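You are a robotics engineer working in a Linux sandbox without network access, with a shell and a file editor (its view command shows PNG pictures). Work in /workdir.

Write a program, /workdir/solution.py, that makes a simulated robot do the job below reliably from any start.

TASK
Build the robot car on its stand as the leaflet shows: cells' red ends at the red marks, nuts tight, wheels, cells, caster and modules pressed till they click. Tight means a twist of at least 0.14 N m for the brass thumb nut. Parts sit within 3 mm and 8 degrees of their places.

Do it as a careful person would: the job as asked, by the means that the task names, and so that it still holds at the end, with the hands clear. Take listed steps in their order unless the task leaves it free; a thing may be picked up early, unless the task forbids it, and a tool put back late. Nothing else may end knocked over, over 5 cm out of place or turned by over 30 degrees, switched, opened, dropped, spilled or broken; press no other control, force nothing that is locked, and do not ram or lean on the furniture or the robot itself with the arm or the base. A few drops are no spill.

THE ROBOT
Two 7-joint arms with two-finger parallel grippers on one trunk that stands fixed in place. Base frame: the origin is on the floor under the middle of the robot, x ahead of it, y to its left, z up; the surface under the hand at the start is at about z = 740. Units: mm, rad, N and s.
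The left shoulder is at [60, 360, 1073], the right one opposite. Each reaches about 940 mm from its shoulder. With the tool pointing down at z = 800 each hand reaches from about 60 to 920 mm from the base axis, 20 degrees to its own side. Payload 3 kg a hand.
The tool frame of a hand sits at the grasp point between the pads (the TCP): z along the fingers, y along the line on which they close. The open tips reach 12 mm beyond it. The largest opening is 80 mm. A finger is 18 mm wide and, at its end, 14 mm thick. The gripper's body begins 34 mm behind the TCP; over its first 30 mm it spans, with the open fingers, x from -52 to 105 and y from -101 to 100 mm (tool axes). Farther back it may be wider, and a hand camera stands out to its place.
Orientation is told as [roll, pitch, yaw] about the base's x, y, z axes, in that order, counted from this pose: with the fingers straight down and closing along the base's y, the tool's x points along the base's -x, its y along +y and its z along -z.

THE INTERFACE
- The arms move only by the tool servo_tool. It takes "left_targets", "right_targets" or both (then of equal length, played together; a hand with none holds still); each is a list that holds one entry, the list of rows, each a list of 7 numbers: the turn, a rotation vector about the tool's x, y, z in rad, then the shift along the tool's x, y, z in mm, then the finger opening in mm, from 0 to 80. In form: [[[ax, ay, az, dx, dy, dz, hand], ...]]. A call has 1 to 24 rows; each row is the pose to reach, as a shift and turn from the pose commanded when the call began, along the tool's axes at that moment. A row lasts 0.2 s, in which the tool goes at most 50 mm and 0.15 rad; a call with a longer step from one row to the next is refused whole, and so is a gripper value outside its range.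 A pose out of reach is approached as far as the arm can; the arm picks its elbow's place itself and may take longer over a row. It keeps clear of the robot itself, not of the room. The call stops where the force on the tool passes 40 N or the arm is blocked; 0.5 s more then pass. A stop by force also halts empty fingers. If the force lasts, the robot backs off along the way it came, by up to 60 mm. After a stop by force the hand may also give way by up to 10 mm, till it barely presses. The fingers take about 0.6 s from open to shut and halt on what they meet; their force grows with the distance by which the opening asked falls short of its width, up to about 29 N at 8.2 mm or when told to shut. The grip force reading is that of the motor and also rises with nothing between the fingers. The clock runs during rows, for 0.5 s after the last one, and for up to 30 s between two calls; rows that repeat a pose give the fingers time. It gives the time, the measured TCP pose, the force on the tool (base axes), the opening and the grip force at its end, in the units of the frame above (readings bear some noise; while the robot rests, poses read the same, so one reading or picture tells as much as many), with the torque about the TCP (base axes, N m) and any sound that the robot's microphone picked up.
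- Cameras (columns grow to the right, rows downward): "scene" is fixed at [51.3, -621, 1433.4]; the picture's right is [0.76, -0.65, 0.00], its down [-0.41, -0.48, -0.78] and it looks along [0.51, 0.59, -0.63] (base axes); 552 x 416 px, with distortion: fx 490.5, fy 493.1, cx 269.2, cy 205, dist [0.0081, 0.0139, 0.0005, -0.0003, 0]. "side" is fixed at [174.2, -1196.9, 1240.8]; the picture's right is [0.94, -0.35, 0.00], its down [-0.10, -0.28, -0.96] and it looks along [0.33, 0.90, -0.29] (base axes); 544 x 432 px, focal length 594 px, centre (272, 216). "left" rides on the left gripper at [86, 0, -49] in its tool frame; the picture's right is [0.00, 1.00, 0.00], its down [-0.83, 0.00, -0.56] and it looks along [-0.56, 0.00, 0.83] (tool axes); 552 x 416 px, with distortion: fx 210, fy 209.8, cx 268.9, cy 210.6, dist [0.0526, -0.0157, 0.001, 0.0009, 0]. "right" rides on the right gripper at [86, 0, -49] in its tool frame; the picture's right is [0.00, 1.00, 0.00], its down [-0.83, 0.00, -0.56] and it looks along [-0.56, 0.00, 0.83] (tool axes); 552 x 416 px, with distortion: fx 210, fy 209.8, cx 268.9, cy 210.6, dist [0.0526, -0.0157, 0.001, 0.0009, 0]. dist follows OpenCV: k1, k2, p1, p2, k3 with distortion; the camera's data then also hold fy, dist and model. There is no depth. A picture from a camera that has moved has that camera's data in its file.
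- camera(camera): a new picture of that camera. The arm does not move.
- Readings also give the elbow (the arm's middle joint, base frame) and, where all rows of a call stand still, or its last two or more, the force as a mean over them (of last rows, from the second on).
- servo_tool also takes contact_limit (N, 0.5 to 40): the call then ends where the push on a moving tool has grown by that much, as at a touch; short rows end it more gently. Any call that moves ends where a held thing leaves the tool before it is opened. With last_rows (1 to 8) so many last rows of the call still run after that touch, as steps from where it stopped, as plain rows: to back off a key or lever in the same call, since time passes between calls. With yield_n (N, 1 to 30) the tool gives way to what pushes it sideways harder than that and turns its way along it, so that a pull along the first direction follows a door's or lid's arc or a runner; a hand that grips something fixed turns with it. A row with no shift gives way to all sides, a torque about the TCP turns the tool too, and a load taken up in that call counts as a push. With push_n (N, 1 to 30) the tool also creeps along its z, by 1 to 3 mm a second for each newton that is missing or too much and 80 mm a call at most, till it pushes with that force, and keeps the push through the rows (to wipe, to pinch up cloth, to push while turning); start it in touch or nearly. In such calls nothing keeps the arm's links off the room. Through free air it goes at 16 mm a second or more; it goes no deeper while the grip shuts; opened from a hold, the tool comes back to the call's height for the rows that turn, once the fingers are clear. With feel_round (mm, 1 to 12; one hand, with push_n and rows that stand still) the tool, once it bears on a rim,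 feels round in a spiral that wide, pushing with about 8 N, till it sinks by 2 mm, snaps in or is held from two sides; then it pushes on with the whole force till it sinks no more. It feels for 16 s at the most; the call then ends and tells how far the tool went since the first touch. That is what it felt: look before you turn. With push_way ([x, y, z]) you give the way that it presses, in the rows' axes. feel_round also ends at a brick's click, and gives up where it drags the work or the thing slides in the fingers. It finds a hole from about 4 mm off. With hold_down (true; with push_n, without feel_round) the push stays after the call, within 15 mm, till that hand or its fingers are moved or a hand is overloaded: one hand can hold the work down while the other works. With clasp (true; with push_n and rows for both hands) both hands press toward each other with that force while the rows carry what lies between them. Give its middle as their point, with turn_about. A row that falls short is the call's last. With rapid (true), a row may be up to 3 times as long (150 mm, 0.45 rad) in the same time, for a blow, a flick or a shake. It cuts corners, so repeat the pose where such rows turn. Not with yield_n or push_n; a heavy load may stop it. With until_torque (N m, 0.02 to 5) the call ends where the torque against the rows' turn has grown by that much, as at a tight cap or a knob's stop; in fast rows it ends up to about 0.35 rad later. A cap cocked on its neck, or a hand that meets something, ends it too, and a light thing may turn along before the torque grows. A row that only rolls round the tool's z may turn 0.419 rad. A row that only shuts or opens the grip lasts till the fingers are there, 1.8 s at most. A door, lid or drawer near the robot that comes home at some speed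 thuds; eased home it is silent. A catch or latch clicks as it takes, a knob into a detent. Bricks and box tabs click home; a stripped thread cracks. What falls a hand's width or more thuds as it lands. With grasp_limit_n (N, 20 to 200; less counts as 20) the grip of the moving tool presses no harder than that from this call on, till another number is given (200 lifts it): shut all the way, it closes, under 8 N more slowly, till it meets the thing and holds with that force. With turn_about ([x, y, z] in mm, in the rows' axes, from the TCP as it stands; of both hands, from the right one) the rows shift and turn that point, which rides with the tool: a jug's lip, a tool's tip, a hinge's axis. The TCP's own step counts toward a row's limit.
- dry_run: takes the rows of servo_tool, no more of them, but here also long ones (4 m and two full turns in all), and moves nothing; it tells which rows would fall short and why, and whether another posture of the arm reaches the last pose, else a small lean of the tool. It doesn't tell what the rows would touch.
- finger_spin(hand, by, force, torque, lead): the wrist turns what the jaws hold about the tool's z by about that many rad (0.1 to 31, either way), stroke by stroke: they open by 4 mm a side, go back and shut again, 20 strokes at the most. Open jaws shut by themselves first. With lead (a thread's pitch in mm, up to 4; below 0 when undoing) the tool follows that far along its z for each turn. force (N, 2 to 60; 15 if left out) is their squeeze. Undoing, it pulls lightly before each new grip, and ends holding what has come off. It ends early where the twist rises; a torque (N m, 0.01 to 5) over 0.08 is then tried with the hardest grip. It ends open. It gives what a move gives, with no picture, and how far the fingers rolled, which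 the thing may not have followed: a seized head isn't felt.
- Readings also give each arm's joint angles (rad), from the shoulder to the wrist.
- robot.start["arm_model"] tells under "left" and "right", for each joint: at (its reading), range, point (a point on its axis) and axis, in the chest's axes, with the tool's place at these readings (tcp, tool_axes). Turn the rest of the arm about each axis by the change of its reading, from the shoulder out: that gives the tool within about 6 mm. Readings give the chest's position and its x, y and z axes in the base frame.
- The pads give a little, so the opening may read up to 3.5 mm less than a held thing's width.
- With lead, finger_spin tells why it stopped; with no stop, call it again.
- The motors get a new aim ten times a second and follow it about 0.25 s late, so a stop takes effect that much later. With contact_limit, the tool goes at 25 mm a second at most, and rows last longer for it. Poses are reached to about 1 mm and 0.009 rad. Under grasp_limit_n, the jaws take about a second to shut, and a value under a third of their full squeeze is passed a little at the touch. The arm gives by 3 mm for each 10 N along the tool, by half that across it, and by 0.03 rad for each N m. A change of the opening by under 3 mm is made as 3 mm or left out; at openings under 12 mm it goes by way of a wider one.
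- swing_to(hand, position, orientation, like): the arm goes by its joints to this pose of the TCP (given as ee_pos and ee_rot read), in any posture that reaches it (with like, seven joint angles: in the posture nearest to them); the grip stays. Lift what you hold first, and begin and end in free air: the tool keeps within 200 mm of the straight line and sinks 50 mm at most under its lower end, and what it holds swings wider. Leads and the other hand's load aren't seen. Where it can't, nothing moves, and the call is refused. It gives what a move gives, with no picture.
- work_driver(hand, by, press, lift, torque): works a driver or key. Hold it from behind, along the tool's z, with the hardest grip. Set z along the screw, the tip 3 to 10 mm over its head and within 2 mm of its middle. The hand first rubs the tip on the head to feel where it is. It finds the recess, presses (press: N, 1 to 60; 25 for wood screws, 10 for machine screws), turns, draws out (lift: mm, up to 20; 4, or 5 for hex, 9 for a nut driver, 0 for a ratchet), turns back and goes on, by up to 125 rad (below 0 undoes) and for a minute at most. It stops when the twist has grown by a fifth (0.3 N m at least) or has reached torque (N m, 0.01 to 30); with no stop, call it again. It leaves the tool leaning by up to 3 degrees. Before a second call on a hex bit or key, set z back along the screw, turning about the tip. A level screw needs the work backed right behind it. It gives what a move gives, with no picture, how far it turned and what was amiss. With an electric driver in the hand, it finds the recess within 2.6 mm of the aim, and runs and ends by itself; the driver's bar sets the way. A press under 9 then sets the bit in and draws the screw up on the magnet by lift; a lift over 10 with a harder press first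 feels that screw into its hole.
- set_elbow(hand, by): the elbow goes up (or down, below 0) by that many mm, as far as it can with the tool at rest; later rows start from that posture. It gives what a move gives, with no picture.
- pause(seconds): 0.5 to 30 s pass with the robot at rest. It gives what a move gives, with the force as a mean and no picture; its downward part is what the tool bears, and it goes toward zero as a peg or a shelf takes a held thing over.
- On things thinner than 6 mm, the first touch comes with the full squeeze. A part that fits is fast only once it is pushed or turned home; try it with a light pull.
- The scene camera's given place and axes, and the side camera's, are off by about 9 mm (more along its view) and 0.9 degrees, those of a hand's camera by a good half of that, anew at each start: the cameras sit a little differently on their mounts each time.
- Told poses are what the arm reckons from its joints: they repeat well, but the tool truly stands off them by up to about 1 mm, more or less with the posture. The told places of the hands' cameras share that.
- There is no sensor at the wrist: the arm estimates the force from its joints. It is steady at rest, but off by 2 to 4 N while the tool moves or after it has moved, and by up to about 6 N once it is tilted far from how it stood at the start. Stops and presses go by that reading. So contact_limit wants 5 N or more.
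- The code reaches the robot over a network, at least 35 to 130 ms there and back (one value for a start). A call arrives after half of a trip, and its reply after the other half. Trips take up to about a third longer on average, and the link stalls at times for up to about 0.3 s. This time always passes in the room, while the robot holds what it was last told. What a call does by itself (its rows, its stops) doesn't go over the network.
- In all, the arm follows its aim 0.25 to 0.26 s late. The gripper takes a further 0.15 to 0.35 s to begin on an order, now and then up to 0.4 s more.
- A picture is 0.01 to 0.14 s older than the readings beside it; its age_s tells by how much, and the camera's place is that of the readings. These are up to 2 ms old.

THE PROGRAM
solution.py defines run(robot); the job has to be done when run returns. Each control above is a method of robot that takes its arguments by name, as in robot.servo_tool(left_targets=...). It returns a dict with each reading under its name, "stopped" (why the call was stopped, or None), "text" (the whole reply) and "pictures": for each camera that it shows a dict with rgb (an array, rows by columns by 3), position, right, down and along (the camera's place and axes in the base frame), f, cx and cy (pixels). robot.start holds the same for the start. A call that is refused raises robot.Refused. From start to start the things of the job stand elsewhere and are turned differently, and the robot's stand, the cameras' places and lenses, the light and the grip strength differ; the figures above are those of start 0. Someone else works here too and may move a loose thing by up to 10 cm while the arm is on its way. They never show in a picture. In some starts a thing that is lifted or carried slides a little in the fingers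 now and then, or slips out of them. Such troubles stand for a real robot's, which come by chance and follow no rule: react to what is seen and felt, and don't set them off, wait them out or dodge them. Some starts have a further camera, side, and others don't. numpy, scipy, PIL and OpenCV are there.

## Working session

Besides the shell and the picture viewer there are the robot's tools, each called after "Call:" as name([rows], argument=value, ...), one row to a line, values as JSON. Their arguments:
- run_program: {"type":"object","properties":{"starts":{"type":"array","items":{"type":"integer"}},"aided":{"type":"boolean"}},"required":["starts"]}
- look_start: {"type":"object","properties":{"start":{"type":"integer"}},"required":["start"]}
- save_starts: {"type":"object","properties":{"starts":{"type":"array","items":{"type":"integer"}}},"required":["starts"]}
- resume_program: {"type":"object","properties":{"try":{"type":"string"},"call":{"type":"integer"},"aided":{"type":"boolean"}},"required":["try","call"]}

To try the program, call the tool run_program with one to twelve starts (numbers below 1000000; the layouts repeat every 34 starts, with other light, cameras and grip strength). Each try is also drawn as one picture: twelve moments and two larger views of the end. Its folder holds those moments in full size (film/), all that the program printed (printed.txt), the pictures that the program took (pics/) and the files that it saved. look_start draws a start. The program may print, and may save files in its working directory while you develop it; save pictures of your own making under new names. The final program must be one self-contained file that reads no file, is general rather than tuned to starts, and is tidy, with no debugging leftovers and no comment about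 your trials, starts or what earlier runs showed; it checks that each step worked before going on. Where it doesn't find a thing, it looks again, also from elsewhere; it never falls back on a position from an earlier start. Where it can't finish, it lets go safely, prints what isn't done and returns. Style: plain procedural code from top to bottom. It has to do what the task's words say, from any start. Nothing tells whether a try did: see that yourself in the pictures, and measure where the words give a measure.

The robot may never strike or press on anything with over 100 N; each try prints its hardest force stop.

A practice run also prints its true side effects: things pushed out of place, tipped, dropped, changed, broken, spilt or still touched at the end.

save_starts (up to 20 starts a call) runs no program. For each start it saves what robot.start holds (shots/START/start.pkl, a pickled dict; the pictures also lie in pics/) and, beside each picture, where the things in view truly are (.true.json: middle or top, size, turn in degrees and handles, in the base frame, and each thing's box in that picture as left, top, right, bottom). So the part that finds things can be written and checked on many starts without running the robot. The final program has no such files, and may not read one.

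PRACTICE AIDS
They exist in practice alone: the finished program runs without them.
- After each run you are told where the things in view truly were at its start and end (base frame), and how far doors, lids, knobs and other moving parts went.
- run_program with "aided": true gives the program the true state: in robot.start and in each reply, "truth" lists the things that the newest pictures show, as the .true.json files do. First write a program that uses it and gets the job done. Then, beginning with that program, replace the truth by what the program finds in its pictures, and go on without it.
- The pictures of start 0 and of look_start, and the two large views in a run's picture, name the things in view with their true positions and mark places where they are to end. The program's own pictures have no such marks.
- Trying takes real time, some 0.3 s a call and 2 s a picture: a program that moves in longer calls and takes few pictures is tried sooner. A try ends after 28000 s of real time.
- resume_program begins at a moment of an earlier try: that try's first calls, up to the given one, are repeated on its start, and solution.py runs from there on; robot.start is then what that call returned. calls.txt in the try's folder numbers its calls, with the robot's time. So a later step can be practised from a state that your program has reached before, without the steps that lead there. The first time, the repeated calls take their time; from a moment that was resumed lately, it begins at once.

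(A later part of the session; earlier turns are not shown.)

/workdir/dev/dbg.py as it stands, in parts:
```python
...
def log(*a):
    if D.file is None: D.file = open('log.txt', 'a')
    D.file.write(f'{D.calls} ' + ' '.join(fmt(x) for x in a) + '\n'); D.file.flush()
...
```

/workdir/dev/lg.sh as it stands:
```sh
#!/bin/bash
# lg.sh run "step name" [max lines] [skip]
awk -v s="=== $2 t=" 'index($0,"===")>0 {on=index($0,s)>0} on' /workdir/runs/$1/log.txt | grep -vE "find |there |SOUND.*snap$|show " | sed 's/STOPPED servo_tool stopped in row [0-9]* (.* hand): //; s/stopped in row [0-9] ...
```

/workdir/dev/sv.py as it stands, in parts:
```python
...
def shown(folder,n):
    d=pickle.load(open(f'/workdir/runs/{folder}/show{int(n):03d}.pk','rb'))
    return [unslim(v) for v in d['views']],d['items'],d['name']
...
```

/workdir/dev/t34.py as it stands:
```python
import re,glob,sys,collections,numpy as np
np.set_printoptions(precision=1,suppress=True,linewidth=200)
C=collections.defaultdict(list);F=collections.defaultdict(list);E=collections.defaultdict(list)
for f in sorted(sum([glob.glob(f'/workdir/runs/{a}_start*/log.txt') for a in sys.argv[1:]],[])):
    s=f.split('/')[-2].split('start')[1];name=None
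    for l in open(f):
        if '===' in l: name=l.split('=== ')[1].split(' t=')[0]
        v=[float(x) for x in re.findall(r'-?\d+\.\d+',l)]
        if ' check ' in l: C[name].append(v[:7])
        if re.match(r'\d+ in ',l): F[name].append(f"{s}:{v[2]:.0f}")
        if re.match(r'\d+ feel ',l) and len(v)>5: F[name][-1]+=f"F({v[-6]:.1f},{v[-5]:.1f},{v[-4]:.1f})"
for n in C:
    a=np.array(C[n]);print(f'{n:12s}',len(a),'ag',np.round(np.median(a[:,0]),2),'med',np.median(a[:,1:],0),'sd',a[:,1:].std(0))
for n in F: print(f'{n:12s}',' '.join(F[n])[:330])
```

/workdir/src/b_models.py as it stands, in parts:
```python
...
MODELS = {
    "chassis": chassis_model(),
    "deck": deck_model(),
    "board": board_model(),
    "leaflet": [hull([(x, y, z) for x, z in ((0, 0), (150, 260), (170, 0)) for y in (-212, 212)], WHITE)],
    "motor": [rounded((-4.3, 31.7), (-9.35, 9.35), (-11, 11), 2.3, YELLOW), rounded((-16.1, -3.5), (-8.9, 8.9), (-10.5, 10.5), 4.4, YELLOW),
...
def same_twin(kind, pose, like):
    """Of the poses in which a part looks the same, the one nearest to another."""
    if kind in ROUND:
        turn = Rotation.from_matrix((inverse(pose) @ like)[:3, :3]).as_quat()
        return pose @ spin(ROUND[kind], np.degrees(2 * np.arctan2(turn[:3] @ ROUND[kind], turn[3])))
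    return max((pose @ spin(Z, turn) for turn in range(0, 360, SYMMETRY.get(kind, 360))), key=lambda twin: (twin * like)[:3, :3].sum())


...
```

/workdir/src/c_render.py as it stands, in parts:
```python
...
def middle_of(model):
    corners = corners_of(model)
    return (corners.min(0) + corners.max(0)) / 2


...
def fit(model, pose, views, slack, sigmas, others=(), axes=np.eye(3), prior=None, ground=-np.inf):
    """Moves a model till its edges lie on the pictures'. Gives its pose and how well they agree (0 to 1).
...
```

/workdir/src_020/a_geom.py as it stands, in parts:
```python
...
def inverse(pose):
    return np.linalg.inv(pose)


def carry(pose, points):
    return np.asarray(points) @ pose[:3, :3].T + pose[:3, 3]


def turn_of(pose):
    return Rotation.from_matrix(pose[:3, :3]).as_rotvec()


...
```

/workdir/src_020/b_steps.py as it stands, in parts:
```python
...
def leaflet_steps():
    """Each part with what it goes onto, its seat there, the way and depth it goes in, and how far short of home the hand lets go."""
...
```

```bash
cd /workdir; python dev/t34.py 020 2>&1 | head -70; for s in "left cell" "right cell" "left motor" "deck" "front nut" "controller"; do dev/lg.sh 020_start48 "$s" 45 | grep -vE "PLAN|found|hover|down|shut|first|load|base|host"; done
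```

```text
caster       6 ag 0.9 med [-0.1  0.1  0.5  0.1 -0.2  0. ] sd [0.2 0.1 1.2 0.4 0.5 0. ]
left cell    6 ag 0.84 med [ 1.2  0.1 -0.3  0.   1.8  0. ] sd [0.2 0.2 2.1 0.  2.3 0.5]
right cell   5 ag 0.8 med [ 1.1 -0.2 -0.4  0.   1.6 -0.3] sd [0.1 0.3 2.3 0.  3.7 1.1]
left motor   6 ag 0.72 med [-0.1  0.2  0.2  0.2 -1.  -0.1] sd [0.4 0.2 1.1 0.4 1.3 0.3]
right motor  6 ag 0.71 med [0.3 0.1 0.7 0.3 2.2 0.1] sd [0.2 0.1 0.3 0.7 1.6 0.2]
left wheel   6 ag 0.66 med [-0.2  1.2  0.2  0.1  0.1  0. ] sd [0.3 0.4 0.4 1.4 0.2 0. ]
right wheel  6 ag 0.65 med [ 0.2 -0.7  0.   1.5 -0.7  0. ] sd [0.2 1.6 0.6 1.5 0.4 0. ]
deck         6 ag 0.81 med [ 0.6  0.4  0.9 -0.1  0.2 -0.1] sd [0.3 0.3 0.7 0.5 0.8 0.3]
servo        5 ag 0.79 med [-0.1  0.1  1.7  0.1  0.5 -0.2] sd [1.2 0.6 2.4 1.8 1.3 0.3]
controller   6 ag 0.78 med [ 0.2  0.1  0.2  0.2 -0.9  0.1] sd [0.3 0.1 0.4 0.6 0.8 0.3]
radio        6 ag 0.84 med [ 0.1  0.3  0.8  0.8 -0.6  0.2] sd [1.3 0.4 2.  0.5 1.6 0.4]
buzzer       5 ag 0.84 med [-1.1 -0.1  0.8 -0.6  2.  -0.7] sd [1.4 0.6 0.6 1.4 3.4 1.2]
driver       6 ag 0.84 med [-0.4 -0.2  1.5  0.3  0.1  0.3] sd [0.2 0.2 0.4 0.6 0.9 0.3]
sonar        5 ag 0.61 med [ 1.1 -0.3  0.3  0.3 -2.2 -0.1] sd [0.2 0.2 0.4 1.4 0.5 0.5]
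front nut    5 ag 0.57 med [-1.1 -0.4 -0.5 -1.1  3.   0. ] sd [0.2 0.4 0.3 1.3 2.1 0. ]
rear nut     5 ag 0.7 med [-0.8  0.5 -0.1 -0.2  0.2  0. ] sd [0.7 0.6 0.8 2.  0.9 0. ]
left lamp    5 ag 0.77 med [-1.3  1.2 -0.9  1.9 -0.1  1.3] sd [0.3 1.  1.5 2.2 2.2 0.7]
right lamp   3 ag 0.83 med [-0.9 -1.   0.1 -2.4  0.5 -0.6] sd [0.2 0.7 1.2 1.2 0.1 0.3]
caster       35:5 38:3 40:2 42:2 48:2 50:1
left cell    35:9F(2.0,-0.1,3.3) 38:10F(2.0,-0.5,3.4) 40:14F(2.7,-1.7,7.6) 40:7 42:11F(2.8,0.3,4.7) 48:9F(2.1,-0.4,3.5) 50:7
right cell   35:10 38:11 42:10 48:10 50:10
left motor   35:4 38:4 40:6 42:4 48:11 50:4
right motor  35:5 38:4 40:5 42:4 48:4 50:6
left wheel   35:0 38:0 40:0 42:0 48:0 50:0
right wheel  35:-1 38:1 40:-1 42:0 48:0 50:0
deck         35:-0 38:0 40:4F(3.2,-1.2,1.9) 42:18F(-0.8,-0.9,2.4) 42:3 48:0 50:3F(0.8,1.9,0.9)
servo        35:1 35:3 35:2 35:2 38:2 42:3 48:2 50:2
controller   35:0 35:4 38:2 40:6 42:2 42:5 42:6 48:2F(0.9,0.8,2.2) 48:5F(1.5,0.8,2.3) 48:5F(-0.6,-0.3,2.6) 48:2F(0.4,0.4,2.2) 48:2F(2.1,0.7,2.6) 48:6 50:2 50:2F(-0.2,-1.3,2.3) 50:3F(1.1,-1.8,3.1) 50:4F(-2.0,-0.9,1.9)
radio        35:1 38:2 40:6F(-1.8,2.6,2.3) 42:2 48:2 50:2
buzzer       35:2 38:2 40:8F(-8.7,-2.0,6.8) 40:7F(-9.3,0.5,5.7) 40:5F(-6.7,-2.2,3.6) 40:2 48:2 50:2
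left lamp    35:1 35:2 35:3 35:0 35:-0 35:4 35:0 35:0 35:1 35:2 35:3 35:5F(-5.5,2.2,-2.4) 35:3 35:0 35:2 35:4 35:1 35:3 35:4 35:1 35:2 35:3 35:1 38:2 40:1 42:4F(-2.9,-0.7,0.8) 48:1 50:4F(-2.4,0.2,1.9)
right lamp   35:3 35:5F(-2.8,0.2,-2.6) 35:3 35:3 35:3 35:5F(-2.4,0.2,-2.0) 35:2 35:3 35:3 35:3 35:1 35:4 35:7 35:4 35:7 35:1 35:-0 35:1 35:1 35:1 35:0 35:0 35:1 35:1 35:1 35:0 35:4 35:3 35:1 35:2 35:1 35:1 35:1 35:2 35:3 35:8 35:6 35:1 35:4 35:9 38:2 38:4F(-0.1,2.9,2.2) 38:2 38:3 38:4F(-2.0,0.8,1.4) 38:2 38:3 38:6F(-4.1,7.0,5.4) 38:6F(-3.4,-
driver       35:5 38:4 40:11 42:4 48:4 50:3
sonar        35:0 38:2 42:0 48:0 50:0
front nut    38:6 40:3 42:12 48:13F(-0.9,-0.6,5.1) 50:5
rear nut     38:6 40:4 42:13F(1.1,0.2,5.2) 48:5 50:6
217 === left cell t=417 cpu=142 real=614
226 SETBACK it lies otherwise than thought
250 aim [0 0.3 0.1 | 0.1 0 0.2] (-0.6 1.1 1.0)
251 in True (0.1 -0.3 9.2) (0.3 1.9 0.7)
252 feel it sank and bears again, or is held from two sides (2.1 -0.4 3.5) (0.4 1.1 1.9)
257 touch True (0.4 0.1 3.8) (-0.2 1.3 0.1)
258   press 5 None (0.6 -0.2 1.8) (-1.2 1.0 4.2) 0.00
259   press 9 None (0.3 0.2 -0.4) (-0.6 1.3 9.3) 0.00
260   eased (0.1 0.5 -0.2) (-0.3 1.5 0.9)
267 check 0.85 [1.1 0.2 -1.0 | 0 1.8 0]
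267 RESULT left cell fast True clicks 1 home True
267 === right cell t=490 cpu=149 real=707
293 aim [0 0.9 0.4 | 0.1 -0.2 0] (-0.2 0.7 -3.0)
294 in False (0.5 0.5 10.4) (-0.1 0.2 -3.1)
299 touch True (0.3 0.3 5.3) (-0.2 1.0 1.1)
300   press 5 None (0 0 5.1) (-1.1 1.5 5.3) 0.00
301   press 9 None (0.5 -0.3 -0.2) (-0.7 2.7 6.1) 0.00
302   eased (-0.1 0.3 -0.3) (0.9 1.5 2.0)
309 check 0.80 [1.1 -0.2 -0.9 | 0 2.0 -0.6]
309 RESULT right cell fast True clicks 1 home True
309 === left motor t=548 cpu=155 real=775
316 SETBACK it lies otherwise than thought
340 aim [0 0 -0.1 | -0.1 -0.1 0.0] (0.5 -1.0 -1.0)
341 in True (-0.5 -0.1 10.6) (-0.2 -0.1 0.5)
349 check 0.73 [-0.4 0.2 1.0 | 0.2 1.6 -0.5]
349 RESULT left motor fast True clicks 0 home True
502 === deck t=821 cpu=186 real=1147
529 aim [-0.2 0.3 -0.5 | -0.1 0.1 0.4] (0.7 0.5 -0.6)
530 in False (0.1 0.4 0.2) (0.8 -0.6 -0.1)
538 check 0.81 [0.8 0.5 0.6 | -0.2 0.2 0.0]
538 RESULT deck fast True clicks 0 home True
538 === front nut t=874 cpu=196 real=1226
567 aim [0.1 0 -0.4 | 0.1 -0.2 -0.2] (-0.5 0 -0.9)
568 in True (-0.1 0.2 12.8) (-0.6 -1.1 0.3)
569 feel it sank and bears again, or is held from two sides (-0.9 -0.6 5.1) (0.8 0 0.3)
572 spin None ['stopped', 'text', 't', 'chest position', 'chest axes', 'fingers rolled', 'strokes', 'pictures'] s rolled: 17.279
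strokes: 7 (0.8 -0.6 -1.5)
573 spin None ['stopped', 'text', 't', 'chest position', 'chest axes', 'fingers rolled', 'strokes', 'pictures'] s rolled: 15.708
strokes: 6 (0.8 -1.0 -2.3)
574 STOPPED finger_spin the twist at the wrist rose to the torque asked for
574 spin the twist at the wrist rose to the torque asked for ['stopped', 'text', 't', 'chest position', 'chest axes', 'fingers rolled', 'strokes', 'pictures'] s rolled: 4.992
strokes: 4
stopped: the twist at the wrist rose to the torque asked for (0.6 -0.5 -2.2)
575 STOPPED finger_spin the twist at the wrist rose to the torque asked for
575 tighten the twist at the wrist rose to the torque asked for s rolled: 0.035
strokes: 2
stopped: the twist at the wrist rose to the torque asked for (0.7 -0.5 -2.3)
582 check 0.57 [-0.8 -0.8 -0.9 | -1.2 -0.6 0]
582 RESULT front nut fast True clicks 0 home True
691 === controller t=1427 cpu=213 real=2208
719 aim [0.5 0 -0.2 | 0.2 0 -0.3] (0 0.1 -3.4)
720 in True (0.3 -0.2 2.4) (1.1 1.8 -1.2)
721 feel it sank and bears again, or is held from two sides (0.9 0.8 2.2) (-0.3 1.9 0.1)
727 aim [0.2 0.4 0 | 0.3 -0.3 0.2] (0.7 1.1 -0.8)
728 in True (0.2 -0.4 5.4) (0.8 0.8 -1.3)
729 feel it sank and bears again, or is held from two sides (1.5 0.8 2.3) (-0.6 0.3 -1.0)
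735 aim [-0.4 0.5 0 | -0.3 -0.1 0.3] (0 0 -1.7)
736 in True (-0.2 -0.5 5.1) (0.4 0.3 -1.5)
737 feel it sank and bears again, or is held from two sides (-0.6 -0.3 2.6) (2.0 0.3 -1.2)
738 SETBACK it would not go in
744 set False (0 -0.6 0.1) (1.6 0.8 -2.0)
748 rests [0 0 0 | 0 0 -0.3]
775 aim [-0.3 -0.7 0.3 | 0 -0.1 0] (-0.4 1.5 -3.2)
776 in True (0.2 0 2.4) (-0.1 2.2 -2.8)
777 feel it sank and bears again, or is held from two sides (0.4 0.4 2.2) (-0.5 1.0 -2.4)
783 aim [0 0.5 -0.2 | 0.1 0 0.0] (0.1 0.5 -2.8)
784 in False (0.4 -0.2 2.3) (0.2 1.4 1.5)
785 feel it sank and bears again, or is held from two sides (2.1 0.7 2.6) (-0.3 0.8 -1.6)
```

```bash
cd /workdir; cat runs/020_start*/log.txt | grep -E "STOPPED|REFUSED" | sed 's/^[0-9]* //; s/row [0-9]*/row N/; s/[0-9.]\+/N/g' | sort | uniq -c | sort -rn | head -20; grep -h "stopped" runs/020_start*/texts.txt | grep -o "stopped in row[^\\]*" | sed 's/[0-9.]\+/N/g' | sort | uniq -c | sort -rn | head; dev/lg.sh 020_start50 "right cell" 60 | grep -vE "PLAN|found|hover|down|shut|first|load|base|host"
```

```text
     37 STOPPED servo_tool stopped in row N (right hand): it sank and bears again, or is held from two sides; the commanded pose is now the measured one
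     31 STOPPED servo_tool stopped in row N (left hand): it sank and bears again, or is held from two sides; the commanded pose is now the measured one
     18 STOPPED finger_spin the twist at the wrist rose to the torque asked for
     14 REFUSED swing_to it found no way there; nothing moved
      3 STOPPED servo_tool stopped in row N (left hand): the held thing left the tool; the commanded pose is now the measured one
      2 STOPPED servo_tool stopped in row N (right hand): the force on the tool passed its limit at N N (the readings are from after the stop); the commanded pose is now the measured one
    106 stopped in row N (right hand): the force on the tool changed by as much as was asked; the commanded pose now lies on the row's line, as far along as the tool got"
     52 stopped in row N (left hand): the force on the tool changed by as much as was asked; the commanded pose now lies on the row's line, as far along as the tool got"
     37 stopped in row N (right hand): it sank and bears again, or is held from two sides; the commanded pose is now the measured one"
     31 stopped in row N (left hand): it sank and bears again, or is held from two sides; the commanded pose is now the measured one"
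      3 stopped in row N (right hand): the force on the tool passed its limit at N N (the readings are from after the stop); the commanded pose is now the measured one"
      3 stopped in row N (left hand): the held thing left the tool; the commanded pose is now the measured one"
162 === right cell t=245 cpu=51 real=355
189 aim [0.4 -0.1 0.5 | -0.4 0.3 0.4] (-0.6 1.7 0.1)
190 in False (-0.1 -0.1 10.2) (-0.4 1.9 1.0)
195 touch False (-2.2 0.1 21.3) (-0.1 0.5 0.7)
196   press 5 None (-3.7 0.4 7.9) (0.9 0.1 0.5) 0.00
197   press 9 None (-3.6 0 5.9) (0.4 0 2.3) 0.00
198   press 13 None (-3.7 0.7 4.5) (-0.3 0.1 5.2) 0.00
199   press 17 None (-3.2 0.2 3.7) (-2.6 0.1 9.0) 0.00
200   press 21 None (-3.2 0.2 3.7) (-4.2 1.3 13.3) 0.00
201   press 25 None (-3.1 -0.1 3.6) (-9.8 2.6 21.2) 0.00
202   press 30 None (-3.1 -0.3 3.5) (-12.2 2.5 27.0) 0.00
203   eased (-4.5 3.3 4.3) (0.3 -0.2 -0.1)
206 touch False (-6.6 3.7 9.5) (0.3 0.7 0.1)
207   press 5 None (-7.3 3.6 3.7) (0.6 1.3 4.1) 0.00
208   press 9 None (-7.2 3.6 3.6) (-4.6 2.5 9.0) 0.00
209   press 13 None (-7.1 3.3 3.5) (-7.8 4.0 12.8) 0.00
210   press 17 None (-7.1 3.2 3.5) (-10.5 4.0 17.3) 0.00
211   press 21 None (-7.0 2.8 3.2) (-15.8 5.1 22.4) 0.00
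212   press 25 None (-7.0 2.7 3.2) (-17.1 4.0 25.4) 0.00
213   press 30 None (-6.9 2.6 3.1) (-23.2 5.8 30.9) 0.00
214   eased (-6.7 8.7 3.7) (-0.5 0.9 1.0)
221 check 0.64 [1.1 0.4 5.0 | 0 -7.6 1.9]
221 RESULT right cell fast False clicks 0 home False
```

```bash
cd /workdir; grep -A1 '"cell": \[placed' src_020/b_models.py; cat > dev/t41.py <<'E'
from sv import *
import re
for s in (35,38,40,42,48,50):
    L=open(f'/workdir/runs/020_start{s}/log.txt').read().split('\n')
    for i,l in enumerate(L):
        if ' RESULT ' in l and ('cell' in l or 'lamp' in l) and 'fast True' in l:
            n=int(L[i-1].split()[-1]);vs,items,name=shown(f'020_start{s}',n)
            kind,pose=items[0];others=[(MODELS[k],p) for k,p in items[1:]]
            host=[p for k,p in items[1:] if k==('chassis' if kind=='cell' else 'deck')][0]
            step=[x for x in leaflet_steps() if x['name']==name][0];seat=host@step['seat']
            p,a=fit(MODELS[kind],seat,vs,(2,2,1,2,2,2),(2,1.5,1.2,1,1),others)
            d=inverse(seat)@same_twin(kind,p,seat);m=middle_of(MODELS[kind])
            print(s,name,round(a,2),carry(d,m)-m,np.degrees(turn_of(d)))
E
cd dev; export OMP_NUM_THREADS=1 OPENBLAS_NUM_THREADS=1; python t41.py
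```

```text
    "cell": [placed(ALONG_X, body) for body in (rod(8.9, -22.4, 32, TEAL), rod(8.9, -31.2, -22.4, RED), rod(3, -32.6, -31.2, SILVER, 12))],
    "nut": [rod(10.65, 3.8, 14, BRASS), rod(6.55, 0, 3.8, BRASS), rod(2.75, 13, 14.05, BLACK, 12)],
35 left cell 0.85 [ 1.47 -0.04 -0.26] [ 0.    2.53 -0.18]
35 right cell 0.82 [ 1.46 -0.22 -0.23] [ 0.    2.1  -0.01]
38 left cell 0.87 [1.57 0.23 0.05] [ 0.    2.06 -0.19]
38 right cell 0.81 [ 1.02 -0.17 -0.46] [-0.    2.38 -0.32]
38 left lamp 0.89 [-1.18  0.12 -1.1 ] [0.81 0.21 0.15]
40 left lamp 0.79 [-1.96 -0.29 -3.45] [-0.19 -3.04  0.5 ]
42 left cell 0.83 [ 1.38  0.1  -0.39] [ 0.    1.6  -0.02]
42 right cell 0.78 [ 1.24 -0.45 -0.87] [ 0.    1.99 -1.27]
42 left lamp 0.76 [-1.61  1.02  0.22] [ 4.17 -0.77  1.5 ]
42 right lamp 0.84 [-0.7  -0.47  0.02] [-1.46  0.76 -0.65]
48 left cell 0.84 [ 1.46  0.18 -0.59] [-0.    2.22  0.06]
48 right cell 0.81 [ 1.39 -0.13 -0.63] [ 0.    2.14 -0.7 ]
48 left lamp 0.77 [-0.9   0.67 -0.7 ] [1.12 1.28 0.91]
48 right lamp 0.72 [-1.47 -0.93  0.91] [-2.63  0.65 -1.15]
50 left cell 0.84 [1.71 0.36 1.01] [-0.    0.12  0.22]
50 left lamp 0.77 [-1.82  0.55  0.34] [ 2.09 -0.28  1.62]
50 right lamp 0.89 [-0.82 -0.1  -1.4 ] [-0.53  0.79 -0.4 ]
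```

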